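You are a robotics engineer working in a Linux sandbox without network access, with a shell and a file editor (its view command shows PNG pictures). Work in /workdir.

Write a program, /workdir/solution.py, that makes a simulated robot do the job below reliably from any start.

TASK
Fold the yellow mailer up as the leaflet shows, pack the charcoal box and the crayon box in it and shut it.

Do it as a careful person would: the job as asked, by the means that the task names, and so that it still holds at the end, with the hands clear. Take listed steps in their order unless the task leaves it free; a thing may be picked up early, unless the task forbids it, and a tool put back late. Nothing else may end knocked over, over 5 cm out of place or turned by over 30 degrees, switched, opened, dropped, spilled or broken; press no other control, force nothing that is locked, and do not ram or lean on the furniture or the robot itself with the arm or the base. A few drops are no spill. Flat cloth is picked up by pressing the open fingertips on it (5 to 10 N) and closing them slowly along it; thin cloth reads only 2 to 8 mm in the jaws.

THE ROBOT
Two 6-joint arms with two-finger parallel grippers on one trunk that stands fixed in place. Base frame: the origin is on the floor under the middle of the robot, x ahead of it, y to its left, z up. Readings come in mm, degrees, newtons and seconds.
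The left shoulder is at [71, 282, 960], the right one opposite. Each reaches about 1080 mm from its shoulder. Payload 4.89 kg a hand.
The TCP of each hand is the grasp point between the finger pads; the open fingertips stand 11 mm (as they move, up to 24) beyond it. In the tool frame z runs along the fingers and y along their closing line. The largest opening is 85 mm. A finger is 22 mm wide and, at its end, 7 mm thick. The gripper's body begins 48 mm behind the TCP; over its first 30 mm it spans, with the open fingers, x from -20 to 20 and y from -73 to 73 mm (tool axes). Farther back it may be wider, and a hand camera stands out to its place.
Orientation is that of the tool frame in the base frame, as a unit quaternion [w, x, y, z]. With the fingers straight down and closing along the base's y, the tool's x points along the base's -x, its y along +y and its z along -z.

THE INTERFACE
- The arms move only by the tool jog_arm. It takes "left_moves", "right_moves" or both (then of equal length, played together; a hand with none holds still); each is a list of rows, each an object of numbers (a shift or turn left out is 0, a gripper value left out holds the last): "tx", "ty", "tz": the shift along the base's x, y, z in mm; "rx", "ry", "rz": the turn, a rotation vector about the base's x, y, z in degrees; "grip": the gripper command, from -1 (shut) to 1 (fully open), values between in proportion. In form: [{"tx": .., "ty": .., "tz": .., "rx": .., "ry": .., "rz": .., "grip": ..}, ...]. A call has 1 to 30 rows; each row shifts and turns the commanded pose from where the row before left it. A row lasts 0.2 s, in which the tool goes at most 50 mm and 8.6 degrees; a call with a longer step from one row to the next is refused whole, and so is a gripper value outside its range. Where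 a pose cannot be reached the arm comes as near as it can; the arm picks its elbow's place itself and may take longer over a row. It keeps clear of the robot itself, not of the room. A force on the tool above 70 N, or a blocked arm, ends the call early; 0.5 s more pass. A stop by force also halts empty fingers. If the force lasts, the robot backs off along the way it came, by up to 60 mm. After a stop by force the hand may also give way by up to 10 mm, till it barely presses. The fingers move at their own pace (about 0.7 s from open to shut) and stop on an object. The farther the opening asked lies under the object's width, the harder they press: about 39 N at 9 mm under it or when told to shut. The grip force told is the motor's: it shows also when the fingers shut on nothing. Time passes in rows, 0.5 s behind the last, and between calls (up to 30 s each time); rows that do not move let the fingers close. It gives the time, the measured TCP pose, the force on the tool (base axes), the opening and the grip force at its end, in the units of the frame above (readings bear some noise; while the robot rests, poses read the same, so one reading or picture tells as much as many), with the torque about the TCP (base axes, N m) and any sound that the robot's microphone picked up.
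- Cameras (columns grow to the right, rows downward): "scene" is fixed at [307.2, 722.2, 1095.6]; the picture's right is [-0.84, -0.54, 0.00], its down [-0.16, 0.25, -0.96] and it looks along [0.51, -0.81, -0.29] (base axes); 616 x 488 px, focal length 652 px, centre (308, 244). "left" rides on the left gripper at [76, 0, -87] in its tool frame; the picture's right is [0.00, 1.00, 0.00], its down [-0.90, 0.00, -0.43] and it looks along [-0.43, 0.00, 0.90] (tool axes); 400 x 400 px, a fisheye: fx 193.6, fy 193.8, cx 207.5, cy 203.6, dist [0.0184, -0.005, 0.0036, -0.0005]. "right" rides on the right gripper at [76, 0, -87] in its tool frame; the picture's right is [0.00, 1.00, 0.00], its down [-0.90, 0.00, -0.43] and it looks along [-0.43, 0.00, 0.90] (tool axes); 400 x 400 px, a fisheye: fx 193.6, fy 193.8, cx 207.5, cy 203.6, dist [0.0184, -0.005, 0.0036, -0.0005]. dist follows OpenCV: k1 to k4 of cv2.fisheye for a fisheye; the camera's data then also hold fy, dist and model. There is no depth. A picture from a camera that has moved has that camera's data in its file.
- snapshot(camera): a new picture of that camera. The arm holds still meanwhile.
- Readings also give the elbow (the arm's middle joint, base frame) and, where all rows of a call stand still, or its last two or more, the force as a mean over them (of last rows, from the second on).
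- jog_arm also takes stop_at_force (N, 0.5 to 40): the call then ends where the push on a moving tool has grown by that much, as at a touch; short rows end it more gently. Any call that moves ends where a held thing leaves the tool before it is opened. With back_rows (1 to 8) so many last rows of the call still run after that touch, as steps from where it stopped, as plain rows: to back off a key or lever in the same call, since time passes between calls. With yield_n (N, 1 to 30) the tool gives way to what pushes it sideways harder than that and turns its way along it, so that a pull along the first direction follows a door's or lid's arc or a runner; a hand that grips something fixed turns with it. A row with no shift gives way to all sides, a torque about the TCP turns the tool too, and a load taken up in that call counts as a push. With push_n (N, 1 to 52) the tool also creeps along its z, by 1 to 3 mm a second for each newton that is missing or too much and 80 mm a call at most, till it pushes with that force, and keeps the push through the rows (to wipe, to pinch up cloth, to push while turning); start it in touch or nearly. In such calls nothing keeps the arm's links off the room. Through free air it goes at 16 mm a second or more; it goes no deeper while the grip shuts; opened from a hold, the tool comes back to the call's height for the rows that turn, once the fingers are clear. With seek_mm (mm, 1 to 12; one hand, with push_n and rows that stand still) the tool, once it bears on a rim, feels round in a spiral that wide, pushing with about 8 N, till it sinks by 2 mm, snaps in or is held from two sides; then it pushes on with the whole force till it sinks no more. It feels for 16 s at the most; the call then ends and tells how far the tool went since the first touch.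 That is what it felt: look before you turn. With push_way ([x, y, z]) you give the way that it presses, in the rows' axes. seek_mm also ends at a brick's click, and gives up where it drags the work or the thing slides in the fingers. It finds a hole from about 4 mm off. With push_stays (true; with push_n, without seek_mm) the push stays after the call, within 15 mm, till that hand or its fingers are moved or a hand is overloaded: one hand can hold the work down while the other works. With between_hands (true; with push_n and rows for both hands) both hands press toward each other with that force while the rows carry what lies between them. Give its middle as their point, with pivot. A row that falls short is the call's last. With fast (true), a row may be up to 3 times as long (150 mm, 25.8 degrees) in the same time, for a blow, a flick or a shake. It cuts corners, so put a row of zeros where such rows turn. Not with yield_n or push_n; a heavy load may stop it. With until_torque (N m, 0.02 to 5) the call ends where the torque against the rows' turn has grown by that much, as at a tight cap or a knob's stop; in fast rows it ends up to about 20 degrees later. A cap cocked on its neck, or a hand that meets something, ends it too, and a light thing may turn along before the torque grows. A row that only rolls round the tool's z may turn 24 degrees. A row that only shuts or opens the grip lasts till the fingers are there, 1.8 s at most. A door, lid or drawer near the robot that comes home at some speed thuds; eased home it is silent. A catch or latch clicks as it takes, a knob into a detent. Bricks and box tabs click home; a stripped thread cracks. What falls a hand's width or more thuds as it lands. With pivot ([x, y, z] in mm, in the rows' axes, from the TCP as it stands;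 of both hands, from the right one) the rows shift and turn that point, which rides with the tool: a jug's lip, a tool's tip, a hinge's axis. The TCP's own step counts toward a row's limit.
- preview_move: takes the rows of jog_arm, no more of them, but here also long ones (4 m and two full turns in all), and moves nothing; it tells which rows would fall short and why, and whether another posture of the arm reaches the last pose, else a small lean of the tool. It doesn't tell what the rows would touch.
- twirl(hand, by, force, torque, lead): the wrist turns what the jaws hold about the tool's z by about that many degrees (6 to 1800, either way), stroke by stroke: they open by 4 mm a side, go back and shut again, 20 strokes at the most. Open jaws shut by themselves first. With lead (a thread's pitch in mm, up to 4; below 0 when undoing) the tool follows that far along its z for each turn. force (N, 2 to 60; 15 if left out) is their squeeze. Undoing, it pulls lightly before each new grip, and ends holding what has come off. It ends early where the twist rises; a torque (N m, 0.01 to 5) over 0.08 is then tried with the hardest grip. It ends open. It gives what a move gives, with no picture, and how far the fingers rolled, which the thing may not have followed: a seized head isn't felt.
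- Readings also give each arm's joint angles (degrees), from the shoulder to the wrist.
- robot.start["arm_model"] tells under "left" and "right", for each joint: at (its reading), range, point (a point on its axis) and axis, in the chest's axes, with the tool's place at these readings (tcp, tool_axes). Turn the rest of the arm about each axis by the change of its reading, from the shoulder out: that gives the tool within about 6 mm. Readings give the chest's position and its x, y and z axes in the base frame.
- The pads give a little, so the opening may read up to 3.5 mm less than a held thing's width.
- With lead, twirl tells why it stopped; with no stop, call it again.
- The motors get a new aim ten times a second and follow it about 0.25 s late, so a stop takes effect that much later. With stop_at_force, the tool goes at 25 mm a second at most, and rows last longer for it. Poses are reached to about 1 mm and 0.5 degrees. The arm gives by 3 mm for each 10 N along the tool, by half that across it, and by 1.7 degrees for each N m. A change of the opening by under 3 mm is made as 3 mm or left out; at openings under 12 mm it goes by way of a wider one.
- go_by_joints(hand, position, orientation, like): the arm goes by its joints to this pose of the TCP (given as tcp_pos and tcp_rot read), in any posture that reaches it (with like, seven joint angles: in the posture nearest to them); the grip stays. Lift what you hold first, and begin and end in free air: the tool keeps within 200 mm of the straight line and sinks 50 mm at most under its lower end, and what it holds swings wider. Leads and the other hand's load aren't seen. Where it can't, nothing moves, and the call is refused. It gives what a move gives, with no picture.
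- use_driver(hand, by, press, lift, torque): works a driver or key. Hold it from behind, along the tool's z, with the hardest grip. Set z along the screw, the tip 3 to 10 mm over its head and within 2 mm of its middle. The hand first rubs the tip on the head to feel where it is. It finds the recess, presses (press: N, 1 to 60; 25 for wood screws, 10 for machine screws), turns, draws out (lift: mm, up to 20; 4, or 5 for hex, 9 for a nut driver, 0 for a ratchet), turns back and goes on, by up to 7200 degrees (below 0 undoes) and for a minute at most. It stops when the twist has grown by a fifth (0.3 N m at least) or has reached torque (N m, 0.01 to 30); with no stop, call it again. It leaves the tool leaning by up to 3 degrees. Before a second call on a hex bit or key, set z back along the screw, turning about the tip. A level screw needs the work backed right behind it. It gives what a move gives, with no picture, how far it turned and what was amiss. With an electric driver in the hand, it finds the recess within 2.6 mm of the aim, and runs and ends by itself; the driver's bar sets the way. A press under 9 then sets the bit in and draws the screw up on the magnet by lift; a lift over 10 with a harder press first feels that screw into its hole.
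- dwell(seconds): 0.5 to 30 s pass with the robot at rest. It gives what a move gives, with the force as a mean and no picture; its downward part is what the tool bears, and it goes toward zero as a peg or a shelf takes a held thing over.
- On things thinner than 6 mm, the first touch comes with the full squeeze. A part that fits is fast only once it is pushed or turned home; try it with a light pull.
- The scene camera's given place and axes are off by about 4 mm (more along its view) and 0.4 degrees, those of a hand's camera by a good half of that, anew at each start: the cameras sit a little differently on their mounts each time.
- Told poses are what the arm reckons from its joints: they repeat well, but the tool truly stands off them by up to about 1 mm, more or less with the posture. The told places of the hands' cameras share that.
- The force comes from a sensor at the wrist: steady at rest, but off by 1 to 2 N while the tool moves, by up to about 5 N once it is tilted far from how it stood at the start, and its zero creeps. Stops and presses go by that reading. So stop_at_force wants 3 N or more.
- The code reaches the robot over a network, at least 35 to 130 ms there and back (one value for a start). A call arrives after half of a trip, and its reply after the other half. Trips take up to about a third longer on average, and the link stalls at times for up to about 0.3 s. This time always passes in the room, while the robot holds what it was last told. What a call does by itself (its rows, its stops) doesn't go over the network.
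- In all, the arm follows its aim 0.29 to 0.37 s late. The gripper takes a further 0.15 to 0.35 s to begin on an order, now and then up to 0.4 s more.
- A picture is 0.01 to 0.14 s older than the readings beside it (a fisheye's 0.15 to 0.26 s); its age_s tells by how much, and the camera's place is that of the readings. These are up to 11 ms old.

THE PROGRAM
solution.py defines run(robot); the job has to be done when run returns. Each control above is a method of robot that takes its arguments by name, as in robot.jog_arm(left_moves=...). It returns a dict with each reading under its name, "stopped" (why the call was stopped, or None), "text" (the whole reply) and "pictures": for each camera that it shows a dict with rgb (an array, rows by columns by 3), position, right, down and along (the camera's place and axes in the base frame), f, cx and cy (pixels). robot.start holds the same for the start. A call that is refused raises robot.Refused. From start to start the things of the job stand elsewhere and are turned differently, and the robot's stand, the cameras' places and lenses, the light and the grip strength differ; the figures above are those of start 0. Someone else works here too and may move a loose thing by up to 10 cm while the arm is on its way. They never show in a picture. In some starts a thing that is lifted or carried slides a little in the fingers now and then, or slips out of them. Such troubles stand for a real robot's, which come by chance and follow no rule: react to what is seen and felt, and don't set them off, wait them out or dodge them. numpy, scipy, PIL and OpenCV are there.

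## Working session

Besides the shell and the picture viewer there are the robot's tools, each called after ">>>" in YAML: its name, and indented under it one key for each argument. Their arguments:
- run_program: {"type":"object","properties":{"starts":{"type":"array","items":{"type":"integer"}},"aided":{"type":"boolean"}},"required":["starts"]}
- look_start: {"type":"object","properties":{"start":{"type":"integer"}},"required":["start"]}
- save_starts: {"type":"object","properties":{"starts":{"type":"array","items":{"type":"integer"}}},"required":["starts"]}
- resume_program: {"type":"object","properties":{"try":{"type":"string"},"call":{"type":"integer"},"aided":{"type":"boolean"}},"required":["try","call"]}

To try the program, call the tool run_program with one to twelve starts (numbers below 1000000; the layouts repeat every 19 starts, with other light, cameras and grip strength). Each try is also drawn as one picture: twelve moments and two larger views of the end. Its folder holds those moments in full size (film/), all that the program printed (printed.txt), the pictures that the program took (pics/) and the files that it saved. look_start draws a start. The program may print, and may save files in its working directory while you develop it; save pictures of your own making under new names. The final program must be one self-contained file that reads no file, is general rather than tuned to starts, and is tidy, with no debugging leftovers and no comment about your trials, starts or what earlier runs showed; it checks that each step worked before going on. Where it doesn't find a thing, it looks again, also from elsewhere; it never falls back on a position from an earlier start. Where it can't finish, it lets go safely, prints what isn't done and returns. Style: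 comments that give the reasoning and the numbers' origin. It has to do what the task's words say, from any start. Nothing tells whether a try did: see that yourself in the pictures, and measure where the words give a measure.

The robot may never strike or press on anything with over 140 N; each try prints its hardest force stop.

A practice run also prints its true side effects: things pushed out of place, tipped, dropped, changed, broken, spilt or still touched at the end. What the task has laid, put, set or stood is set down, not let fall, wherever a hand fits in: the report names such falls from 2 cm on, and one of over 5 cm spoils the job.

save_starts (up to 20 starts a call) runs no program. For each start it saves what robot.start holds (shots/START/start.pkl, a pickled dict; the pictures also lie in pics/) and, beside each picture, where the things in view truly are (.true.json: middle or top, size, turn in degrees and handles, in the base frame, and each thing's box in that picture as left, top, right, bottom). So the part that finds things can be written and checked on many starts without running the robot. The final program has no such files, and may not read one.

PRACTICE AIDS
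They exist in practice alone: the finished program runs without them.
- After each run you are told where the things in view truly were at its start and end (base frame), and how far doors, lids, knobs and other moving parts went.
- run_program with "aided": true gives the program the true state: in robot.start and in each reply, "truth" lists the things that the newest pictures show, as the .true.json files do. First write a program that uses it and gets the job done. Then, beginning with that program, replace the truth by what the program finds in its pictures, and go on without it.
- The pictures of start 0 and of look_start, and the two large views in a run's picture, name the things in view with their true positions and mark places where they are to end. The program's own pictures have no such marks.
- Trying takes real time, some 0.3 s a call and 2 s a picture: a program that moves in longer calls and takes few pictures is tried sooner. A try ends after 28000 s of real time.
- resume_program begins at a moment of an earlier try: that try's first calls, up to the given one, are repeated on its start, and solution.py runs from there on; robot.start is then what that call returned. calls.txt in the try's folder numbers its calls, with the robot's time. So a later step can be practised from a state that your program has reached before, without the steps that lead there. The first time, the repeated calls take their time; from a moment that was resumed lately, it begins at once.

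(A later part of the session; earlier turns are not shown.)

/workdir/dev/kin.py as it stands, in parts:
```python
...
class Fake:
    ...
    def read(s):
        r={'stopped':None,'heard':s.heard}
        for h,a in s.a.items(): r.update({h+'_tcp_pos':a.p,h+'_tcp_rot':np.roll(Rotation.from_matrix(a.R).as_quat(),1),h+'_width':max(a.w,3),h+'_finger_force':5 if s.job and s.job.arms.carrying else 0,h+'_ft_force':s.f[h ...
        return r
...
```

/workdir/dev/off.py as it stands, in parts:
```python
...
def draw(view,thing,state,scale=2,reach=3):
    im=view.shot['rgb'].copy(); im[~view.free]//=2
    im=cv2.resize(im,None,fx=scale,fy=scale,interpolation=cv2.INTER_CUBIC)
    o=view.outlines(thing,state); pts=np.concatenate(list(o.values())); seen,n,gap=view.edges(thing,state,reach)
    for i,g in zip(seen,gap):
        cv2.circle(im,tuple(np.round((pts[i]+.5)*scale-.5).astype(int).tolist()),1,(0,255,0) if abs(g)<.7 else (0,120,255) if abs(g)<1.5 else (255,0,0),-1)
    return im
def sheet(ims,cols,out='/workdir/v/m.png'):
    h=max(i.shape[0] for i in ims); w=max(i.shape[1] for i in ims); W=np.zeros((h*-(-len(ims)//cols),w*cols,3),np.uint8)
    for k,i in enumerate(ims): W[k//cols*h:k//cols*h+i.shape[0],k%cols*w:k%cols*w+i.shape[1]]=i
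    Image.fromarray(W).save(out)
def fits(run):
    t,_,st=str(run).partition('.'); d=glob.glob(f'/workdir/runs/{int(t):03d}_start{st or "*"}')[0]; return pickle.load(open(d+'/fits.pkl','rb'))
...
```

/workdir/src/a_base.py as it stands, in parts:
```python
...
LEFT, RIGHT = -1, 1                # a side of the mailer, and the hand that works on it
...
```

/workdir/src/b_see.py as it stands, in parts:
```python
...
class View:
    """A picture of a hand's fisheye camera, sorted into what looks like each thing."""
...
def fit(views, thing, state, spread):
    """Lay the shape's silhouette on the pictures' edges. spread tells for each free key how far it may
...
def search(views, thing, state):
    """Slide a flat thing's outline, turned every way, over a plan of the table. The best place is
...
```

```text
Stopped, as the crayon box is not where it is seen from above. Not done: put the crayon box aside, put the charcoal box aside, lay the blank square, fold up the back wall, fold up the front wall, fold in the right ears, fold in the left ears, raise the left side, roll in the left wall, raise the right side, roll in the right wall, pack the crayon box, pack the charcoal box, fold in the left wing, fold in the right wing, shut the lid

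start 34: the program ran to its end; ended at 818 s after 367 calls; force stops 0; side effects: none; picture: runs/045_start34/film.png
truly, at the start (base frame, mm): yellow mailer middle [682.0, 83.0, 741.0], turned -95.0 degrees; charcoal box middle [848.0, 355.0, 748.0], turned 118.0 degrees; yellow mailer inside top [686.0, 82.0, 743.0], turned -95.0 degrees; crayon box middle [667.0, -207.0, 748.0], turned 8.0 degrees; yellow mailer left inner wall middle [700.0, 271.0, 741.0], turned to 0.0 degrees (shut 90.0, open 0.0); yellow mailer left front ear middle [610.0, 201.0, 741.0], turned to -0.0 degrees (shut 90.0, open 0.0); yellow mailer left wall top middle [697.0, 237.0, 741.0], turned to 0.0 degrees (shut 90.0, open 0.0); yellow mailer right front ear middle [589.0, -20.0, 741.0], turned to -0.0 degrees (shut 90.0, open 0.0); yellow mailer left outer wall middle [694.0, 204.0, 741.0], turned to -0.0 degrees (shut 90.0, open 0.0); yellow mailer right inner wall middle [665.0, -105.0, 741.0], turned to 0.0 degrees (shut 90.0, open 0.0); yellow mailer right wall top middle [668.0, -72.0, 741.0], turned to 0.0 degrees (shut 90.0, open 0.0); yellow mailer right outer wall middle [671.0, -38.0, 741.0], turned to -0.0 degrees (shut 90.0, open 0.0); yellow mailer left back ear middle [775.0, 186.0, 741.0], turned to 0.0 degrees (shut 90.0, open 0.0); yellow mailer front wall middle [599.0, 91.0, 741.0], turned to 0.0 degrees (shut 90.0, open 0.0); yellow mailer right back ear middle [755.0, -36.0, 741.0], turned to 0.0 degrees (shut 90.0, open 0.0); yellow mailer left lid wing middle [859.0, 169.0, 741.0], turned to 0.0 degrees (shut 90.0, open 0.0)
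truly, at the end (base frame, mm): yellow mailer right wall top middle [659.0, -86.0, 803.0], turned to 79.9 degrees (shut 90.0, open 0.0); yellow mailer left wall top middle [656.0, 90.0, 803.0], turned to 81.3 degrees (shut 90.0, open 0.0); yellow mailer right outer wall middle [659.0, -89.0, 772.0], turned to 89.6 degrees (shut 90.0, open 0.0); yellow mailer left outer wall middle [656.0, 93.0, 772.0], turned to 89.6 degrees (shut 90.0, open 0.0); yellow mailer right inner wall middle [659.0, -82.0, 774.0], turned to 99.3 degrees (shut 90.0, open 0.0); yellow mailer left inner wall middle [657.0, 86.0, 774.0], turned to 98.0 degrees (shut 90.0, open 0.0); yellow mailer right lid wing middle [660.0, -74.0, 778.0], turned to 98.2 degrees (shut 90.0, open 0.0); yellow mailer lid middle [658.0, 2.0, 800.0], turned to 91.3 degrees (shut 90.0, open 0.0); yellow mailer front wall middle [603.0, 1.0, 772.0], turned to 89.2 degrees (shut 90.0, open 0.0)
truly, parts that move: yellow mailer left inner wall turns from 90 (shut) to 0 (open) degrees: 0 at the start, 0 to 111.2 on the way, 98 at the end; yellow mailer left front ear turns from 90 (shut) to 0 (open) degrees: -0 at the start, -9.7 to 153.9 on the way, 89.5 at the end; yellow mailer left wall top turns from 90 (shut) to 0 (open) degrees: 0 at the start, -0.8 to 82.9 on the way, 81.3 at the end; yellow mailer right front ear turns from 90 (shut) to 0 (open) degrees: -0 at the start, -9.7 to 150.5 on the way, 89.5 at the end; yellow mailer left outer wall turns from 90 (shut) to 0 (open) degrees: -0 at the start, -0 to 92.1 on the way, 89.6 at the end; yellow mailer right inner wall turns from 90 (shut) to 0 (open) degrees: 0 at the start, 0 to 109.1 on the way, 99.3 at the end; yellow mailer right wall top turns from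 90 (shut) to 0 (open) degrees: 0 at the start, -0.7 to 99.1 on the way, 79.9 at the end; yellow mailer right outer wall turns from 90 (shut) to 0 (open) degrees: -0 at the start, -0 to 90.4 on the way, 89.6 at the end
The mailer is folded, packed and shut.

start 35: the program ran to its end; ended at 832 s after 350 calls; force stops 0; side effects: none; picture: runs/045_start35/film.png
truly, at the start (base frame, mm): yellow mailer middle [674.0, 24.0, 741.0], turned -91.0 degrees; charcoal box middle [793.0, 271.0, 748.0], turned 59.0 degrees; yellow mailer inside top [678.0, 24.0, 743.0], turned -91.0 degrees; crayon box middle [806.0, -187.0, 748.0], turned -43.0 degrees; yellow mailer left inner wall middle [676.0, 212.0, 741.0], turned to 0.0 degrees (shut 90.0, open 0.0); yellow mailer left wall top middle [676.0, 179.0, 741.0], turned to 0.0 degrees (shut 90.0, open 0.0); yellow mailer left outer wall middle [676.0, 145.0, 741.0], turned to -0.0 degrees (shut 90.0, open 0.0); yellow mailer left back ear middle [759.0, 134.0, 741.0], turned to 0.0 degrees (shut 90.0, open 0.0); yellow mailer left front ear middle [592.0, 136.0, 741.0], turned to -0.0 degrees (shut 90.0, open 0.0); yellow mailer right inner wall middle [672.0, -165.0, 741.0], turned to 0.0 degrees (shut 90.0, open 0.0); yellow mailer right wall top middle [673.0, -132.0, 741.0], turned to 0.0 degrees (shut 90.0, open 0.0); yellow mailer left lid wing middle [843.0, 124.0, 741.0], turned to 0.0 degrees (shut 90.0, open 0.0); yellow mailer right outer wall middle [673.0, -98.0, 741.0], turned to -0.0 degrees (shut 90.0, open 0.0); yellow mailer right front ear middle [590.0, -87.0, 741.0], turned to -0.0 degrees (shut 90.0, open 0.0); yellow mailer back wall middle [759.0, 23.0, 741.0],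 turned to -0.0 degrees (shut 90.0, open 0.0); yellow mailer front wall middle [590.0, 25.0, 741.0], turned to 0.0 degrees (shut 90.0, open 0.0)
truly, at the end (base frame, mm): yellow mailer right wall top middle [657.0, -85.0, 803.0], turned to 80.2 degrees (shut 90.0, open 0.0); yellow mailer left wall top middle [653.0, 90.0, 803.0], turned to 82.5 degrees (shut 90.0, open 0.0); yellow mailer right outer wall middle [657.0, -89.0, 772.0], turned to 89.6 degrees (shut 90.0, open 0.0); yellow mailer left outer wall middle [653.0, 93.0, 772.0], turned to 89.6 degrees (shut 90.0, open 0.0); yellow mailer right inner wall middle [657.0, -82.0, 774.0], turned to 99.1 degrees (shut 90.0, open 0.0); yellow mailer left inner wall middle [654.0, 86.0, 773.0], turned to 96.8 degrees (shut 90.0, open 0.0); yellow mailer left lid wing middle [655.0, 79.0, 778.0], turned to 96.3 degrees (shut 90.0, open 0.0); yellow mailer lid middle [656.0, 2.0, 800.0], turned to 91.3 degrees (shut 90.0, open 0.0); yellow mailer front wall middle [601.0, 1.0, 772.0], turned to 89.3 degrees (shut 90.0, open 0.0)
truly, parts that move: yellow mailer left inner wall turns from 90 (shut) to 0 (open) degrees: 0 at the start, 0 to 110.9 on the way, 96.8 at the end; yellow mailer left wall top turns from 90 (shut) to 0 (open) degrees: 0 at the start, -1.1 to 83.8 on the way, 82.5 at the end; yellow mailer left outer wall turns from 90 (shut) to 0 (open) degrees: -0 at the start, -0 to 91.4 on the way, 89.6 at the end; yellow mailer left back ear turns from 90 (shut) to 0 (open) degrees: 0 at the start, -0.8 to 154.6 on the way, 89.5 at the end; yellow mailer left front ear turns from 90 (shut) to 0 (open) degrees: -0 at the start, -9.8 to 154.3 on the way, 89.5 at the end; yellow mailer right inner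 wall turns from 90 (shut) to 0 (open) degrees: 0 at the start, 0 to 100.4 on the way, 99.1 at the end; yellow mailer right wall top turns from 90 (shut) to 0 (open) degrees: 0 at the start, -1 to 98.9 on the way, 80.2 at the end; yellow mailer left lid wing turns from 90 (shut) to 0 (open) degrees: 0 at the start, 0 to 165.9 on the way, 96.3 at the end
The mailer is folded, packed and shut.

start 36: the program ran to its end; ended at 898 s after 395 calls; force stops 0; side effects: none; picture: runs/045_start36/film.png
truly, at the start (base frame, mm): yellow mailer middle [760.0, 2.0, 741.0], turned 64.0 degrees; charcoal box middle [684.0, 342.0, 748.0], turned 85.0 degrees; yellow mailer inside top [756.0, 4.0, 743.0], turned 64.0 degrees; crayon box middle [792.0, -284.0, 748.0], turned -12.0 degrees; yellow mailer right lid wing middle [655.0, 168.0, 741.0], turned to 0.0 degrees (shut 90.0, open 0.0); yellow mailer tuck flap middle [539.0, 112.0, 741.0], turned to -0.0 degrees (shut 90.0, open 0.0); yellow mailer lid middle [610.0, 77.0, 741.0], turned to -0.0 degrees (shut 90.0, open 0.0); yellow mailer left inner wall middle [676.0, -167.0, 741.0], turned to 0.0 degrees (shut 90.0, open 0.0); yellow mailer right back ear middle [735.0, 139.0, 741.0], turned to 0.0 degrees (shut 90.0, open 0.0); yellow mailer left wall top middle [691.0, -137.0, 741.0], turned to 0.0 degrees (shut 90.0, open 0.0); yellow mailer back wall middle [684.0, 40.0, 741.0], turned to -0.0 degrees (shut 90.0, open 0.0); yellow mailer left outer wall middle [706.0, -107.0, 741.0], turned to -0.0 degrees (shut 90.0, open 0.0); yellow mailer left front ear middle [785.0, -134.0, 741.0], turned to -0.0 degrees (shut 90.0, open 0.0); yellow mailer left lid wing middle [564.0, -15.0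, 741.0], turned to 0.0 degrees (shut 90.0, open 0.0); yellow mailer left back ear middle [636.0, -60.0, 741.0], turned to 0.0 degrees (shut 90.0, open 0.0); yellow mailer right outer wall middle [814.0, 111.0, 741.0], turned to -0.0 degrees (shut 90.0, open 0.0)
truly, at the end (base frame, mm): yellow mailer right wall top middle [661.0, -87.0, 803.0], turned to 80.3 degrees (shut 90.0, open 0.0); yellow mailer left wall top middle [658.0, 88.0, 803.0], turned to 79.3 degrees (shut 90.0, open 0.0); yellow mailer right outer wall middle [661.0, -91.0, 772.0], turned to 89.6 degrees (shut 90.0, open 0.0); yellow mailer left outer wall middle [658.0, 91.0, 772.0], turned to 89.6 degrees (shut 90.0, open 0.0); yellow mailer right inner wall middle [661.0, -84.0, 774.0], turned to 98.9 degrees (shut 90.0, open 0.0); yellow mailer left inner wall middle [659.0, 84.0, 774.0], turned to 99.9 degrees (shut 90.0, open 0.0); yellow mailer right lid wing middle [662.0, -77.0, 778.0], turned to 96.3 degrees (shut 90.0, open 0.0); yellow mailer lid middle [660.0, 0.0, 800.0], turned to 91.3 degrees (shut 90.0, open 0.0); yellow mailer front wall middle [606.0, -1.0, 772.0], turned to 89.2 degrees (shut 90.0, open 0.0); leaflet middle [1041.0, -71.0, 873.0], turned -106.0 degrees
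truly, parts that move: yellow mailer right lid wing turns from 90 (shut) to 0 (open) degrees: 0 at the start, -19.7 to 166.8 on the way, 96.3 at the end; yellow mailer tuck flap turns from 90 (shut) to 0 (open) degrees: -0 at the start, -0.1 to 113.6 on the way, 88.2 at the end; yellow mailer lid turns from 90 (shut) to 0 (open) degrees: -0 at the start, -20.5 to 91.3 on the way, 91.3 at the end; yellow mailer left inner wall turns from 90 (shut) to 0 (open) degrees: 0 at the start, 0 to 112 on the way, 99.9 at the end; yellow mailer right back ear turns from 90 (shut) to 0 (open) degrees: 0 at the start, -11 to 152.2 on the way, 89.5 at the end; yellow mailer left wall top turns from 90 (shut) to 0 (open) degrees: 0 at the start, -0.8 to 80.6 on the way, 79.3 at the end; yellow mailer back wall turns from 90 (shut) to 0 (open) degrees: -0 at the start, -0 to 140.8 on the way, 91.2 at the end; yellow mailer left outer wall turns from 90 (shut) to 0 (open) degrees: -0 at the start, -0 to 92.3 on the way, 89.6 at the end
The mailer is folded, packed and shut.

start 37: the program ran to its end; ended at 845 s after 362 calls; force stops 0; side effects: none; picture: runs/045_start37/film.png
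truly, at the start (base frame, mm): yellow mailer middle [684.0, -35.0, 741.0], turned -66.0 degrees; charcoal box middle [698.0, 320.0, 748.0], turned 85.0 degrees; yellow mailer inside top [687.0, -34.0, 743.0], turned -66.0 degrees; crayon box middle [868.0, -338.0, 748.0], turned -64.0 degrees; yellow mailer left inner wall middle [608.0, 137.0, 741.0], turned to 0.0 degrees (shut 90.0, open 0.0); yellow mailer left wall top middle [621.0, 107.0, 741.0], turned to 0.0 degrees (shut 90.0, open 0.0); yellow mailer left outer wall middle [635.0, 76.0, 741.0], turned to -0.0 degrees (shut 90.0, open 0.0); yellow mailer left front ear middle [563.0, 33.0, 741.0], turned to -0.0 degrees (shut 90.0, open 0.0); yellow mailer right front ear middle [652.0, -171.0, 741.0], turned to -0.0 degrees (shut 90.0, open 0.0); yellow mailer left back ear middle [715.0, 100.0, 741.0], turned to 0.0 degrees (shut 90.0, open 0.0); yellow mailer right inner wall middle [760.0, -208.0, 741.0], turned to 0.0 degrees (shut 90.0, open 0.0); yellow mailer left lid wing middle [796.0, 125.0, 741.0], turned to 0.0 degrees (shut 90.0, open 0.0); yellow mailer right wall top middle [746.0, -178.0, 741.0], turned to 0.0 degrees (shut 90.0, open 0.0); yellow mailer front wall middle [606.0, -69.0, 741.0], turned to 0.0 degrees (shut 90.0, open 0.0); yellow mailer right outer wall middle [732.0, -147.0, 741.0], turned to -0.0 degrees (shut 90.0, open 0.0); yellow mailer back wall middle [761.0, -1.0, 741.0], turned to -0.0 degrees (shut 90.0, open 0.0)
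truly, at the end (base frame, mm): yellow mailer middle [658.0, -4.0, 741.0], turned -90.0 degrees; yellow mailer right wall top middle [658.0, -92.0, 803.0], turned to 81.5 degrees (shut 90.0, open 0.0); yellow mailer left wall top middle [658.0, 84.0, 803.0], turned to 79.4 degrees (shut 90.0, open 0.0); yellow mailer right outer wall middle [659.0, -95.0, 772.0], turned to 89.6 degrees (shut 90.0, open 0.0); yellow mailer right inner wall middle [658.0, -88.0, 774.0], turned to 97.8 degrees (shut 90.0, open 0.0); yellow mailer left outer wall middle [658.0, 87.0, 772.0], turned to 89.6 degrees (shut 90.0, open 0.0); yellow mailer right lid wing middle [659.0, -81.0, 778.0], turned to 97.2 degrees (shut 90.0, open 0.0); yellow mailer left inner wall middle [658.0, 80.0, 774.0], turned to 99.8 degrees (shut 90.0, open 0.0); yellow mailer lid middle [659.0, -4.0, 800.0], turned to 91.3 degrees (shut 90.0, open 0.0); yellow mailer tuck flap middle [607.0, -4.0, 771.0], turned to 88.3 degrees (shut 90.0, open 0.0); yellow mailer front wall middle [604.0, -4.0, 772.0], turned to 89.2 degrees (shut 90.0, open 0.0)
truly, parts that move: yellow mailer left inner wall turns from 90 (shut) to 0 (open) degrees: 0 at the start, 0 to 110.8 on the way, 99.8 at the end; yellow mailer left wall top turns from 90 (shut) to 0 (open) degrees: 0 at the start, 0 to 83.9 on the way, 79.4 at the end; yellow mailer left outer wall turns from 90 (shut) to 0 (open) degrees: -0 at the start, -0 to 91.7 on the way, 89.6 at the end; yellow mailer left front ear turns from 90 (shut) to 0 (open) degrees: -0 at the start, -10.8 to 152.6 on the way, 89.5 at the end; yellow mailer right front ear turns from 90 (shut) to 0 (open) degrees: -0 at the start, -10.8 to 150.2 on the way, 89.5 at the end; yellow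 mailer left back ear turns from 90 (shut) to 0 (open) degrees: 0 at the start, -0.7 to 155.1 on the way, 89.5 at the end; yellow mailer right inner wall turns from 90 (shut) to 0 (open) degrees: 0 at the start, 0 to 107 on the way, 97.8 at the end; yellow mailer left lid wing turns from 90 (shut) to 0 (open) degrees: 0 at the start, 0 to 166.1 on the way, 96.4 at the end
The mailer is folded, packed and shut.

start 38: the program ran to its end; ended at 904 s after 389 calls; force stops 0; side effects: none; picture: runs/045_start38/film.png
truly, at the start (base frame, mm): yellow mailer middle [758.0, -20.0, 741.0], turned 27.0 degrees; charcoal box middle [812.0, 296.0, 748.0], turned -58.0 degrees; yellow mailer inside top [756.0, -17.0, 743.0], turned 27.0 degrees; crayon box middle [900.0, -336.0, 748.0], turned -11.0 degrees; yellow mailer left front ear middle [696.0, -144.0, 741.0], turned to -0.0 degrees (shut 90.0, open 0.0); yellow mailer left inner wall middle [589.0, -105.0, 741.0], turned to 0.0 degrees (shut 90.0, open 0.0); yellow mailer left wall top middle [619.0, -90.0, 741.0], turned to -0.0 degrees (shut 90.0, open 0.0); yellow mailer left outer wall middle [649.0, -75.0, 741.0], turned to -0.0 degrees (shut 90.0, open 0.0); watercolour board middle [250.0, 985.0, 881.0], turned -2.0 degrees
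truly, at the end (base frame, mm): yellow mailer right wall top middle [664.0, -87.0, 803.0], turned to 80.2 degrees (shut 90.0, open 0.0); yellow mailer left wall top middle [660.0, 88.0, 803.0], turned to 79.4 degrees (shut 90.0, open 0.0); yellow mailer right outer wall middle [664.0, -91.0, 772.0], turned to 89.6 degrees (shut 90.0, open 0.0); yellow mailer left outer wall middle [660.0, 91.0, 772.0], turned to 89.6 degrees (shut 90.0, open 0.0); yellow mailer right inner wall middle [664.0, -83.0, 774.0], turned to 99.0 degrees (shut 90.0, open 0.0); yellow mailer left inner wall middle [660.0, 84.0, 774.0], turned to 99.8 degrees (shut 90.0, open 0.0); yellow mailer lid middle [662.0, 0.0, 800.0], turned to 91.3 degrees (shut 90.0, open 0.0); yellow mailer front wall middle [608.0, -1.0, 772.0], turned to 89.3 degrees (shut 90.0, open 0.0); yellow mailer back wall middle [715.0, 2.0, 772.0], turned to 91.1 degrees (shut 90.0, open 0.0)
truly, parts that move: yellow mailer left front ear turns from 90 (shut) to 0 (open) degrees: -0 at the start, -7.4 to 153.9 on the way, 89.5 at the end; yellow mailer left inner wall turns from 90 (shut) to 0 (open) degrees: 0 at the start, 0 to 119.8 on the way, 99.8 at the end; yellow mailer left wall top turns from 90 (shut) to 0 (open) degrees: -0 at the start, -0.7 to 80.7 on the way, 79.4 at the end; yellow mailer left outer wall turns from 90 (shut) to 0 (open) degrees: -0 at the start, -0 to 91.6 on the way, 89.6 at the end; yellow mailer tuck flap turns from 90 (shut) to 0 (open) degrees: -0 at the start, -0.1 to 112.3 on the way, 88.2 at the end; yellow mailer right lid wing turns from 90 (shut) to 0 (open) degrees: 0 at the start, -19.3 to 169.2 on the way, 98.3 at the end; yellow mailer lid turns from 90 (shut) to 0 (open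) degrees: -0 at the start, -20 to 91.3 on the way, 91.3 at the end; yellow mailer right back ear turns from 90 (shut) to 0 (open) degrees: 0 at the start, -10.5 to 153.6 on the way, 89.5 at the end
The mailer is folded, packed and shut.

start 41: the program ran to its end; ended at 868 s after 370 calls; force stops 0; side effects: none; picture: runs/045_start41/film.png
truly, at the start (base frame, mm): yellow mailer middle [711.0, 14.0, 741.0], turned -26.0 degrees; charcoal box middle [639.0, 381.0, 748.0], turned -98.0 degrees; yellow mailer inside top [712.0, 17.0, 743.0], turned -26.0 degrees; crayon box middle [620.0, -418.0, 748.0], turned 72.0 degrees; yellow mailer left lid wing middle [691.0, 209.0, 741.0], turned to 0.0 degrees (shut 90.0, open 0.0); yellow mailer left back ear middle [646.0, 137.0, 741.0], turned to 0.0 degrees (shut 90.0, open 0.0); yellow mailer lid middle [783.0, 165.0, 741.0], turned to -0.0 degrees (shut 90.0, open 0.0); yellow mailer tuck flap middle [817.0, 236.0, 741.0], turned to -0.0 degrees (shut 90.0, open 0.0); yellow mailer left inner wall middle [541.0, 95.0, 741.0], turned to 0.0 degrees (shut 90.0, open 0.0); yellow mailer left wall top middle [571.0, 81.0, 741.0], turned to -0.0 degrees (shut 90.0, open 0.0); yellow mailer left outer wall middle [601.0, 66.0, 741.0], turned to -0.0 degrees (shut 90.0, open 0.0); yellow mailer back wall middle [747.0, 90.0, 741.0], turned to -0.0 degrees (shut 90.0, open 0.0); yellow mailer front wall middle [674.0, -62.0, 741.0], turned to 0.0 degrees (shut 90.0, open 0.0); yellow mailer right front ear middle [775.0, -109.0, 741.0], turned to -0.0 degrees (shut 90.0, open 0.0); yellow mailer left front ear middle [574.0, -13.0, 741.0], turned to -0.0 degrees (shut 90.0, open 0.0);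 yellow mailer right lid wing middle [875.0, 121.0, 741.0], turned to 0.0 degrees (shut 90.0, open 0.0)
truly, at the end (base frame, mm): yellow mailer right wall top middle [663.0, -87.0, 803.0], turned to 80.2 degrees (shut 90.0, open 0.0); yellow mailer left wall top middle [656.0, 89.0, 803.0], turned to 79.8 degrees (shut 90.0, open 0.0); yellow mailer right outer wall middle [663.0, -90.0, 772.0], turned to 89.6 degrees (shut 90.0, open 0.0); yellow mailer left outer wall middle [656.0, 92.0, 772.0], turned to 89.6 degrees (shut 90.0, open 0.0); yellow mailer right inner wall middle [663.0, -83.0, 774.0], turned to 99.1 degrees (shut 90.0, open 0.0); yellow mailer left inner wall middle [656.0, 85.0, 774.0], turned to 99.5 degrees (shut 90.0, open 0.0); yellow mailer lid middle [660.0, 1.0, 800.0], turned to 91.3 degrees (shut 90.0, open 0.0); yellow mailer front wall middle [605.0, -1.0, 772.0], turned to 89.2 degrees (shut 90.0, open 0.0); leaflet middle [1063.0, -42.0, 873.0], turned -93.0 degrees
truly, parts that move: yellow mailer left lid wing turns from 90 (shut) to 0 (open) degrees: 0 at the start, 0 to 165.4 on the way, 96 at the end; yellow mailer left back ear turns from 90 (shut) to 0 (open) degrees: 0 at the start, -0.7 to 153.8 on the way, 89.5 at the end; yellow mailer lid turns from 90 (shut) to 0 (open) degrees: -0 at the start, -18.9 to 91.3 on the way, 91.3 at the end; yellow mailer tuck flap turns from 90 (shut) to 0 (open) degrees: -0 at the start, -0 to 111.7 on the way, 88.3 at the end; yellow mailer left inner wall turns from 90 (shut) to 0 (open) degrees: 0 at the start, 0 to 111.9 on the way, 99.5 at the end; yellow mailer left wall top turns from 90 (shut) to 0 (open) degrees: -0 at the start, -0.5 to 81.2 on the way, 79.8 at the end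; yellow mailer left outer wall turns from 90 (shut) to 0 (open) degrees: -0 at the start, -0 to 92 on the way, 89.6 at the end; yellow mailer back wall turns from 90 (shut) to 0 (open) degrees: -0 at the start, -0 to 140.5 on the way, 91.2 at the end
The mailer is folded, packed and shut.

start 43: the program ran to its end; ended at 905 s after 383 calls; force stops 0; side effects: none; picture: runs/045_start43/film.png
truly, at the start (base frame, mm): yellow mailer middle [698.0, 84.0, 741.0], turned 121.0 degrees; charcoal box middle [834.0, 260.0, 748.0], turned -156.0 degrees; yellow mailer inside top [694.0, 82.0, 743.0], turned 121.0 degrees; crayon box middle [720.0, -353.0, 748.0], turned 138.0 degrees; yellow mailer left lid wing middle [608.0, -91.0, 741.0], turned to 0.0 degrees (shut 90.0, open 0.0); yellow mailer left back ear middle [685.0, -55.0, 741.0], turned to 0.0 degrees (shut 90.0, open 0.0); yellow mailer left inner wall middle [796.0, -77.0, 741.0], turned to 0.0 degrees (shut 90.0, open 0.0); yellow mailer right back ear middle [569.0, 135.0, 741.0], turned to 0.0 degrees (shut 90.0, open 0.0); yellow mailer right inner wall middle [599.0, 245.0, 741.0], turned to 0.0 degrees (shut 90.0, open 0.0); yellow mailer right wall top middle [617.0, 216.0, 741.0], turned to 0.0 degrees (shut 90.0, open 0.0); yellow mailer right outer wall middle [634.0, 187.0, 741.0], turned to -0.0 degrees (shut 90.0, open 0.0); yellow mailer left wall top middle [779.0, -49.0, 741.0], turned to 0.0 degrees (shut 90.0, open 0.0); yellow mailer right lid wing middle [501.0, 83.0, 741.0], turned to 0.0 degrees (shut 90.0, open 0.0); yellow mailer left outer wall middle [761.0, -20.0, 741.0], turned to -0.0 degrees (shut 90.0, open 0.0); yellow mailer right front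 ear middle [711.0, 222.0, 741.0], turned to -0.0 degrees (shut 90.0, open 0.0); yellow mailer back wall middle [625.0, 39.0, 741.0], turned to -0.0 degrees (shut 90.0, open 0.0)
truly, at the end (base frame, mm): yellow mailer right wall top middle [658.0, -87.0, 803.0], turned to 80.7 degrees (shut 90.0, open 0.0); yellow mailer left wall top middle [657.0, 88.0, 803.0], turned to 84.9 degrees (shut 90.0, open 0.0); yellow mailer right outer wall middle [658.0, -90.0, 772.0], turned to 89.6 degrees (shut 90.0, open 0.0); yellow mailer right inner wall middle [658.0, -83.0, 774.0], turned to 98.6 degrees (shut 90.0, open 0.0); yellow mailer left outer wall middle [657.0, 92.0, 772.0], turned to 89.6 degrees (shut 90.0, open 0.0); yellow mailer right lid wing middle [659.0, -76.0, 778.0], turned to 97.8 degrees (shut 90.0, open 0.0); yellow mailer left inner wall middle [657.0, 84.0, 773.0], turned to 94.4 degrees (shut 90.0, open 0.0); yellow mailer left lid wing middle [658.0, 77.0, 778.0], turned to 97.1 degrees (shut 90.0, open 0.0); yellow mailer lid middle [657.0, 1.0, 800.0], turned to 91.3 degrees (shut 90.0, open 0.0); yellow mailer front wall middle [603.0, 0.0, 772.0], turned to 89.2 degrees (shut 90.0, open 0.0); leaflet middle [1064.0, -8.0, 873.0], turned -88.0 degrees
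truly, parts that move: yellow mailer left lid wing turns from 90 (shut) to 0 (open) degrees: 0 at the start, 0 to 167.8 on the way, 97.1 at the end; yellow mailer left back ear turns from 90 (shut) to 0 (open) degrees: 0 at the start, -0.8 to 157.2 on the way, 89.5 at the end; yellow mailer left inner wall turns from 90 (shut) to 0 (open) degrees: 0 at the start, 0 to 110.9 on the way, 94.4 at the end; yellow mailer right back ear turns from 90 (shut) to 0 (open) degrees: 0 at the start, -10.6 to 154.4 on the way, 89.5 at the end; yellow mailer right inner wall turns from 90 (shut) to 0 (open) degrees: 0 at the start, 0 to 99.9 on the way, 98.6 at the end; yellow mailer right wall top turns from 90 (shut) to 0 (open) degrees: 0 at the start, -1 to 98.9 on the way, 80.7 at the end; yellow mailer right outer wall turns from 90 (shut) to 0 (open) degrees: -0 at the start, -0 to 90.4 on the way, 89.6 at the end; yellow mailer left wall top turns from 90 (shut) to 0 (open) degrees: 0 at the start, -0.1 to 86.3 on the way, 84.9 at the end
The mailer is folded, packed and shut.

start 48: the program ran to its end; ended at 870 s after 371 calls; force stops 0; side effects: none; picture: runs/045_start48/film.png
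truly, at the start (base frame, mm): yellow mailer middle [772.0, -80.0, 741.0], turned -11.0 degrees; charcoal box middle [688.0, 325.0, 748.0], turned 42.0 degrees; yellow mailer inside top [773.0, -76.0, 743.0], turned -11.0 degrees; crayon box middle [755.0, -303.0, 748.0], turned 160.0 degrees; yellow mailer left lid wing middle [705.0, 105.0, 741.0], turned to 0.0 degrees (shut 90.0, open 0.0); yellow mailer left back ear middle [679.0, 24.0, 741.0], turned to 0.0 degrees (shut 90.0, open 0.0); yellow mailer tuck flap middle [821.0, 162.0, 741.0], turned to -0.0 degrees (shut 90.0, open 0.0); yellow mailer lid middle [805.0, 85.0, 741.0], turned to -0.0 degrees (shut 90.0, open 0.0); yellow mailer left inner wall middle [587.0, -42.0, 741.0], turned to 0.0 degrees (shut 90.0, open 0.0); yellow mailer left front ear middle [647.0, -139.0, 741.0], turned to -0.0 degrees (shut 90.0, open 0.0); yellow mailer left wall top middle [620.0, -49.0, 741.0], turned to 0.0 degrees (shut 90.0, open 0.0); yellow mailer left outer wall middle [653.0, -56.0, 741.0], turned to -0.0 degrees (shut 90.0, open 0.0); yellow mailer back wall middle [789.0, 3.0, 741.0], turned to -0.0 degrees (shut 90.0, open 0.0); yellow mailer front wall middle [755.0, -162.0, 741.0], turned to 0.0 degrees (shut 90.0, open 0.0); yellow mailer right lid wing middle [905.0, 65.0, 741.0], turned to 0.0 degrees (shut 90.0, open 0.0); yellow mailer right front ear middle [865.0, -183.0, 741.0], turned to -0.0 degrees (shut 90.0, open 0.0)
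truly, at the end (base frame, mm): yellow mailer right wall top middle [658.0, -92.0, 803.0], turned to 80.1 degrees (shut 90.0, open 0.0); yellow mailer left wall top middle [654.0, 84.0, 803.0], turned to 82.6 degrees (shut 90.0, open 0.0); yellow mailer right outer wall middle [658.0, -95.0, 772.0], turned to 89.6 degrees (shut 90.0, open 0.0); yellow mailer left outer wall middle [654.0, 87.0, 772.0], turned to 89.6 degrees (shut 90.0, open 0.0); yellow mailer right inner wall middle [658.0, -88.0, 774.0], turned to 99.1 degrees (shut 90.0, open 0.0); yellow mailer left inner wall middle [655.0, 80.0, 773.0], turned to 96.7 degrees (shut 90.0, open 0.0); yellow mailer left lid wing middle [656.0, 72.0, 778.0], turned to 98.4 degrees (shut 90.0, open 0.0); yellow mailer lid middle [656.0, -4.0, 800.0], turned to 91.3 degrees (shut 90.0, open 0.0); yellow mailer front wall middle [602.0, -5.0, 772.0], turned to 89.2 degrees (shut 90.0, open 0.0)
truly, parts that move: yellow mailer left lid wing turns from 90 (shut) to 0 (open) degrees: 0 at the start, 0 to 169.6 on the way, 98.4 at the end; yellow mailer left back ear turns from 90 (shut) to 0 (open) degrees: 0 at the start, -0.7 to 154.3 on the way, 89.5 at the end; yellow mailer tuck flap turns from 90 (shut) to 0 (open) degrees: -0 at the start, -0 to 114.9 on the way, 88.3 at the end; yellow mailer lid turns from 90 (shut) to 0 (open) degrees: -0 at the start, -19.9 to 91.3 on the way, 91.3 at the end; yellow mailer left inner wall turns from 90 (shut) to 0 (open) degrees: 0 at the start, 0 to 111.2 on the way, 96.7 at the end; yellow mailer left front ear turns from 90 (shut) to 0 (open) degrees: -0 at the start, -6.4 to 152.9 on the way, 89.5 at the end; yellow mailer left wall top turns from 90 (shut) to 0 (open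) degrees: 0 at the start, -0.5 to 84 on the way, 82.6 at the end; yellow mailer left outer wall turns from 90 (shut) to 0 (open) degrees: -0 at the start, -0 to 91.4 on the way, 89.6 at the end
The mailer is folded, packed and shut.

start 50: the program ran to its end; ended at 819 s after 352 calls; force stops 0; side effects: none; picture: runs/045_start50/film.png
truly, at the start (base frame, mm): yellow mailer middle [634.0, 36.0, 741.0], turned -97.0 degrees; charcoal box middle [817.0, 216.0, 748.0], turned -14.0 degrees; yellow mailer inside top [638.0, 35.0, 743.0], turned -97.0 degrees; crayon box middle [790.0, -199.0, 748.0], turned 34.0 degrees; yellow mailer left inner wall middle [658.0, 223.0, 741.0], turned to 0.0 degrees (shut 90.0, open 0.0); yellow mailer left wall top middle [654.0, 190.0, 741.0], turned to 0.0 degrees (shut 90.0, open 0.0); yellow mailer left outer wall middle [650.0, 156.0, 741.0], turned to -0.0 degrees (shut 90.0, open 0.0); yellow mailer left back ear middle [731.0, 135.0, 741.0], turned to 0.0 degrees (shut 90.0, open 0.0); yellow mailer left front ear middle [566.0, 156.0, 741.0], turned to -0.0 degrees (shut 90.0, open 0.0); yellow mailer right inner wall middle [611.0, -152.0, 741.0], turned to 0.0 degrees (shut 90.0, open 0.0); yellow mailer left lid wing middle [814.0, 116.0, 741.0], turned to 0.0 degrees (shut 90.0, open 0.0); yellow mailer right wall top middle [615.0, -119.0, 741.0], turned to 0.0 degrees (shut 90.0, open 0.0); yellow mailer back wall middle [718.0, 25.0, 741.0], turned to -0.0 degrees (shut 90.0, open 0.0); yellow mailer right outer wall middle [619.0, -85.0, 741.0], turned to -0.0 degrees (shut 90.0, open 0.0); yellow mailer right front ear middle [538.0, -64.0, 741.0], turned to -0.0 degrees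 (shut 90.0, open 0.0); yellow mailer front wall middle [551.0, 46.0, 741.0], turned to 0.0 degrees (shut 90.0, open 0.0)
truly, at the end (base frame, mm): yellow mailer right wall top middle [654.0, -83.0, 803.0], turned to 81.6 degrees (shut 90.0, open 0.0); yellow mailer left wall top middle [650.0, 92.0, 803.0], turned to 82.3 degrees (shut 90.0, open 0.0); yellow mailer right outer wall middle [654.0, -87.0, 772.0], turned to 89.6 degrees (shut 90.0, open 0.0); yellow mailer left outer wall middle [650.0, 95.0, 772.0], turned to 89.6 degrees (shut 90.0, open 0.0); yellow mailer right inner wall middle [654.0, -79.0, 774.0], turned to 97.6 degrees (shut 90.0, open 0.0); yellow mailer left inner wall middle [650.0, 88.0, 773.0], turned to 96.9 degrees (shut 90.0, open 0.0); yellow mailer right lid wing middle [654.0, -72.0, 778.0], turned to 97.4 degrees (shut 90.0, open 0.0); yellow mailer left lid wing middle [652.0, 82.0, 778.0], turned to 96.1 degrees (shut 90.0, open 0.0); yellow mailer lid middle [652.0, 4.0, 800.0], turned to 91.3 degrees (shut 90.0, open 0.0); yellow mailer front wall middle [598.0, 3.0, 772.0], turned to 89.2 degrees (shut 90.0, open 0.0); yellow mailer back wall middle [705.0, 5.0, 772.0], turned to 91.1 degrees (shut 90.0, open 0.0)
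truly, parts that move: yellow mailer left inner wall turns from 90 (shut) to 0 (open) degrees: 0 at the start, 0 to 111.1 on the way, 96.9 at the end; yellow mailer left wall top turns from 90 (shut) to 0 (open) degrees: 0 at the start, 0 to 83.7 on the way, 82.3 at the end; yellow mailer left outer wall turns from 90 (shut) to 0 (open) degrees: -0 at the start, -0 to 91.1 on the way, 89.6 at the end; yellow mailer left back ear turns from 90 (shut) to 0 (open) degrees: 0 at the start, -0.8 to 156.2 on the way, 89.5 at the end; yellow mailer left front ear turns from 90 (shut) to 0 (open) degrees: -0 at the start, -13.4 to 149.3 on the way, 89.5 at the end; yellow mailer right inner wall turns from 90 (shut) to 0 (open) degrees: 0 at the start, 0 to 107.7 on the way, 97.6 at the end; yellow mailer left lid wing turns from 90 (shut) to 0 (open) degrees: 0 at the start, 0 to 165.6 on the way, 96.1 at the end; yellow mailer right wall top turns from 90 (shut) to 0 (open) degrees: 0 at the start, -0.6 to 99 on the way, 81.6 at the end
The mailer is folded, packed and shut.
```

```bash
cd /workdir && ls runs/045_start33/pics | head -60; cat runs/045_start33/calls.txt | head -50; cat dev/off.py | head -80
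```

```text
000_left.json
000_left.png
000_right.json
000_right.png
000_scene.json
000_scene.png
003_left.json
003_left.png
004_right.json
004_right.png
008_right.json
008_right.png
013_left.json
013_left.png
014_right.json
014_right.png
018_right.json
018_right.png
023_left.json
023_left.png
024_right.json
024_right.png
027_right.json
027_right.png
032_left.json
032_left.png
033_right.json
033_right.png
037_right.json
037_right.png
042_left.json
042_left.png
043_right.json
043_right.png
1 2.3 s jog_arm
2 4.1 s jog_arm
3 4.2 s snapshot
4 4.2 s snapshot
5 8.4 s jog_arm
6 9.9 s jog_arm
7 9.9 s snapshot
8 11.7 s jog_arm
9 12.9 s jog_arm
10 16.4 s jog_arm
11 16.5 s snapshot
12 16.5 s snapshot
13 20.0 s jog_arm
14 21.5 s jog_arm
15 21.6 s snapshot
16 23.3 s jog_arm
17 24.6 s jog_arm
18 28.0 s jog_arm
19 28.1 s snapshot
20 28.1 s snapshot
21 31.5 s jog_arm
22 33.0 s jog_arm
23 33.0 s snapshot
24 34.8 s jog_arm
25 36.0 s jog_arm
26 39.5 s jog_arm
27 39.6 s snapshot
28 39.6 s snapshot
29 43.0 s jog_arm
30 44.5 s jog_arm
31 44.5 s snapshot
32 46.2 s jog_arm
33 47.5 s jog_arm
34 51.0 s jog_arm
35 51.0 s snapshot
36 51.1 s snapshot
"""offline helpers: exec the source parts, load saved views"""
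import sys,json,glob,pickle,time
from PIL import Image
for f in ('a_base','b_see'): exec(open(f'/workdir/src/{f}.py').read())
np.set_printoptions(precision=1,suppress=True,linewidth=200)
def poses_of(rep):
    return {h:(np.array(rep[h+'_tcp_pos'],float),Rotation.from_quat(np.roll(rep[h+'_tcp_rot'],-1)).as_matrix(),rep[h+'_width']) for h in('left','right')}
def draw(view,thing,state,scale=2,reach=3):
    im=view.shot['rgb'].copy(); im[~view.free]//=2
    im=cv2.resize(im,None,fx=scale,fy=scale,interpolation=cv2.INTER_CUBIC)
    o=view.outlines(thing,state); pts=np.concatenate(list(o.values())); seen,n,gap=view.edges(thing,state,reach)
    for i,g in zip(seen,gap):
        cv2.circle(im,tuple(np.round((pts[i]+.5)*scale-.5).astype(int).tolist()),1,(0,255,0) if abs(g)<.7 else (0,120,255) if abs(g)<1.5 else (255,0,0),-1)
    return im
def sheet(ims,cols,out='/workdir/v/m.png'):
    h=max(i.shape[0] for i in ims); w=max(i.shape[1] for i in ims); W=np.zeros((h*-(-len(ims)//cols),w*cols,3),np.uint8)
    for k,i in enumerate(ims): W[k//cols*h:k//cols*h+i.shape[0],k%cols*w:k%cols*w+i.shape[1]]=i
    Image.fromarray(W).save(out)
def fits(run):
    t,_,st=str(run).partition('.'); d=glob.glob(f'/workdir/runs/{int(t):03d}_start{st or "*"}')[0]; return pickle.load(open(d+'/fits.pkl','rb'))
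def views_of(f): return [View({**v['shot'],'rgb':cv2.imdecode(v['shot']['rgb'],1)},v['hand'],v['poses']) for v in f['views']]
def evidence(v): return (np.stack([v.looks['crayon box'],v.wood,v.looks['mailer']],-1)*255).astype(np.uint8)
```

View /workdir/runs/045_start33/film.png

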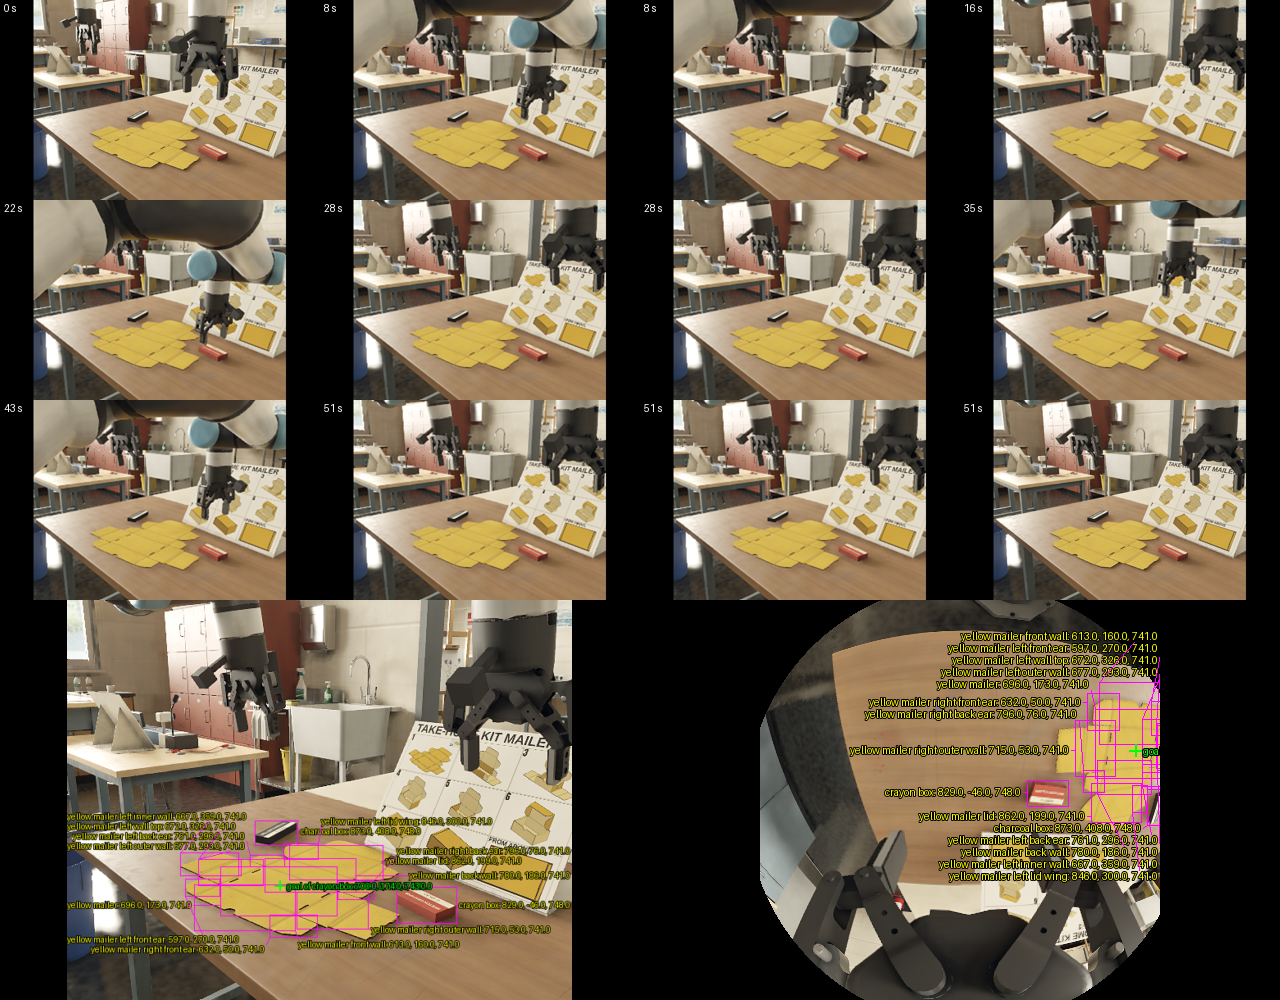

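```bash
cd /workdir && cat runs/045_start33/pics/008_right.json; cat > dev/s33.py <<'E'
exec(open('/workdir/dev/off.py').read())
def load(path,hand,width=85):
    j=json.load(open(path+'.json')); 
    rgb=np.array(Image.open(path+'.png').convert('RGB'))
    return j,rgb
j,rgb=load('/workdir/runs/045_start33/pics/008_right',1)
print(j.keys())
ims=[cv2.resize(load(f'/workdir/runs/045_start33/pics/{n}',1)[1],None,fx=1.5,fy=1.5) for n in ('008_right','018_right','027_right','037_right')]
sheet(ims,2)
E
python3 dev/s33.py
```

```text
{"position": [817.9, -122.5, 887.8], "right": [-0.9947, 0.1031, -0.0021], "down": [0.0921, 0.8974, 0.4314], "along": [0.0463, 0.4289, -0.9021], "f": 193.6, "cx": 207.5, "cy": 203.6, "fy": 193.8, "dist": [0.0184, -0.005, 0.0036, -0.0005], "model": "fisheye", "age_s": 0.238}dict_keys(['position', 'right', 'down', 'along', 'f', 'cx', 'cy', 'fy', 'dist', 'model', 'age_s'])
```

View /workdir/v/m.png

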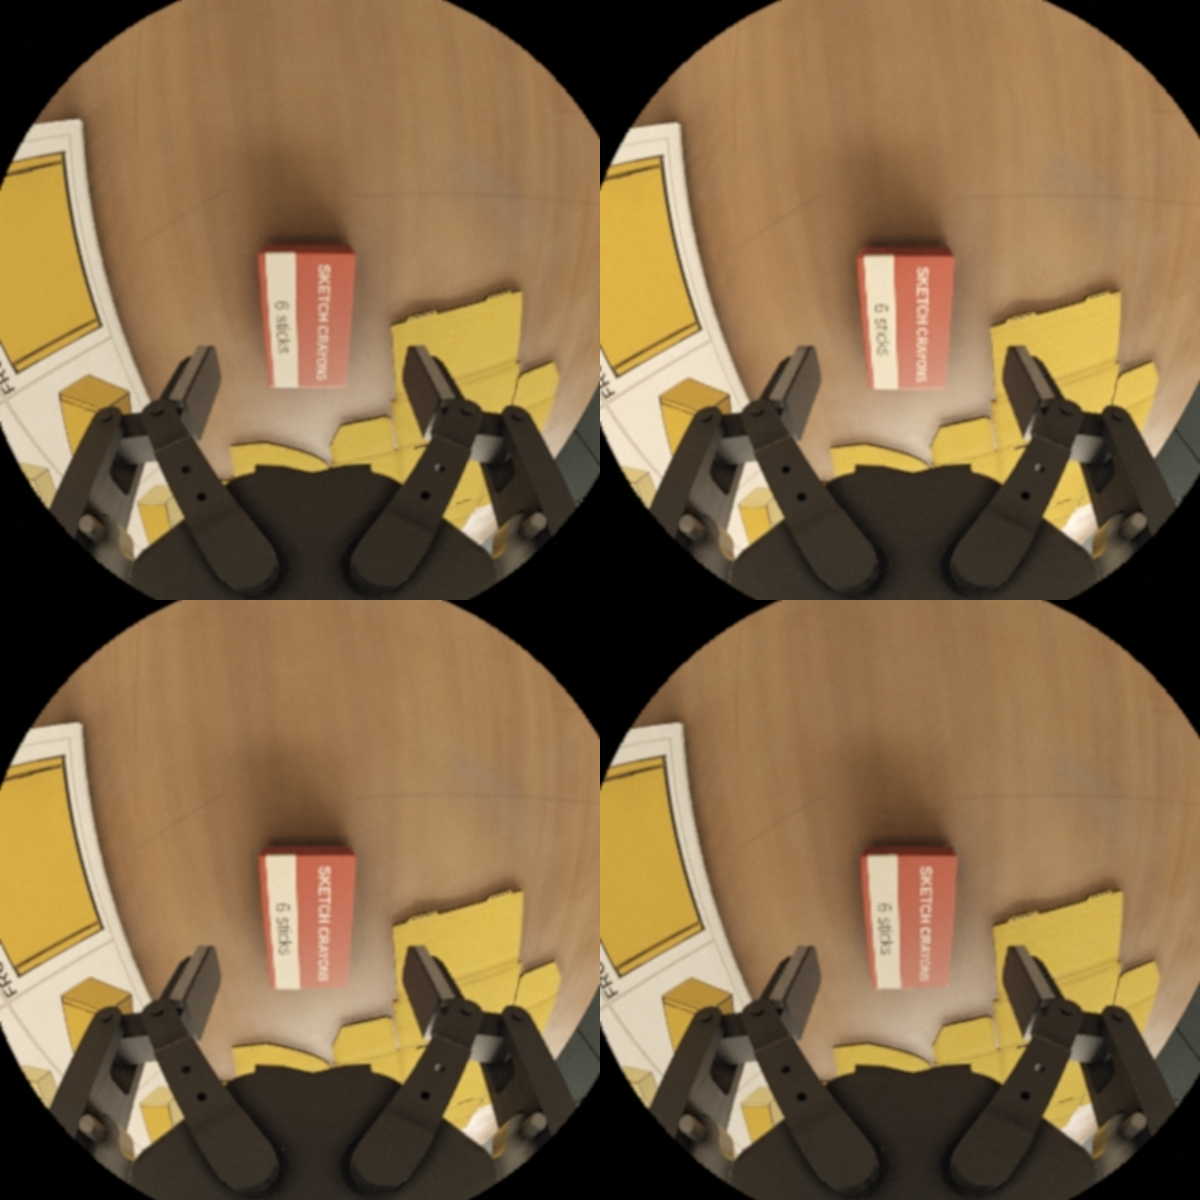

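```bash
cd /workdir && cat > dev/pv.py <<'E'
"""views from a run's pics folder (final builds have no fits.pkl): hand pose is recovered from the camera's pose"""
exec(open('/workdir/dev/off.py').read())
CAM=np.array([[0,1,0],[-0.9026,0,-0.4305],[-0.4305,0,0.9026]])   # right, down, along in tool axes
def pview(path,width=85):
    j=json.load(open(path+'.json')); j['rgb']=np.array(Image.open(path+'.png').convert('RGB'))
    s=LEFT if path.endswith('left') else RIGHT
    A=np.array([j['right'],j['down'],j['along']]); R=A.T@CAM
    p=np.array(j['position'])-R@np.array([76,0,-87.])
    return View(j,s,{s:(p,R,width)})
E
cat > dev/s33.py <<'E'
exec(open('/workdir/dev/pv.py').read())
v=pview('/workdir/runs/045_start33/pics/008_right')
st0=search([v],'crayon box',{'h':0}); print(st0)
st,sh=fit([v],'crayon box',st0,{'x':10,'y':10,'yaw':6}); print(st,sh)
tr={'x':829,'y':-46,'yaw':84,'h':0}
st2,sh2=fit([v],'crayon box',tr,{'x':10,'y':10,'yaw':6}); print(st2,sh2)
up=lambda im: cv2.resize(im,None,fx=2,fy=2,interpolation=cv2.INTER_CUBIC)
g=lambda a: up(np.dstack([(a*255).astype(np.uint8)]*3))
c=lambda im: im[200:700,150:650]
sheet([c(draw(v,'crayon box',st)),c(draw(v,'crayon box',st2)),c(g(v.red)),c(g(v.looks['charcoal box'])),c(g(v.looks['crayon box'])),c(g(v.wood))],3)
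E
python3 dev/s33.py
```

```text
{'h': 0, 'x': np.int64(828), 'y': np.int64(-56), 'yaw': 84}
{'h': 0, 'x': np.float64(827.3697887330093), 'y': np.float64(-52.983717121149276), 'yaw': np.float64(86.3360037679856)} 0.367816091954023
{'x': np.float64(828.1892232118522), 'y': np.float64(-44.87890116481795), 'yaw': np.float64(85.4174434157897), 'h': 0} 0.36046511627906974
```

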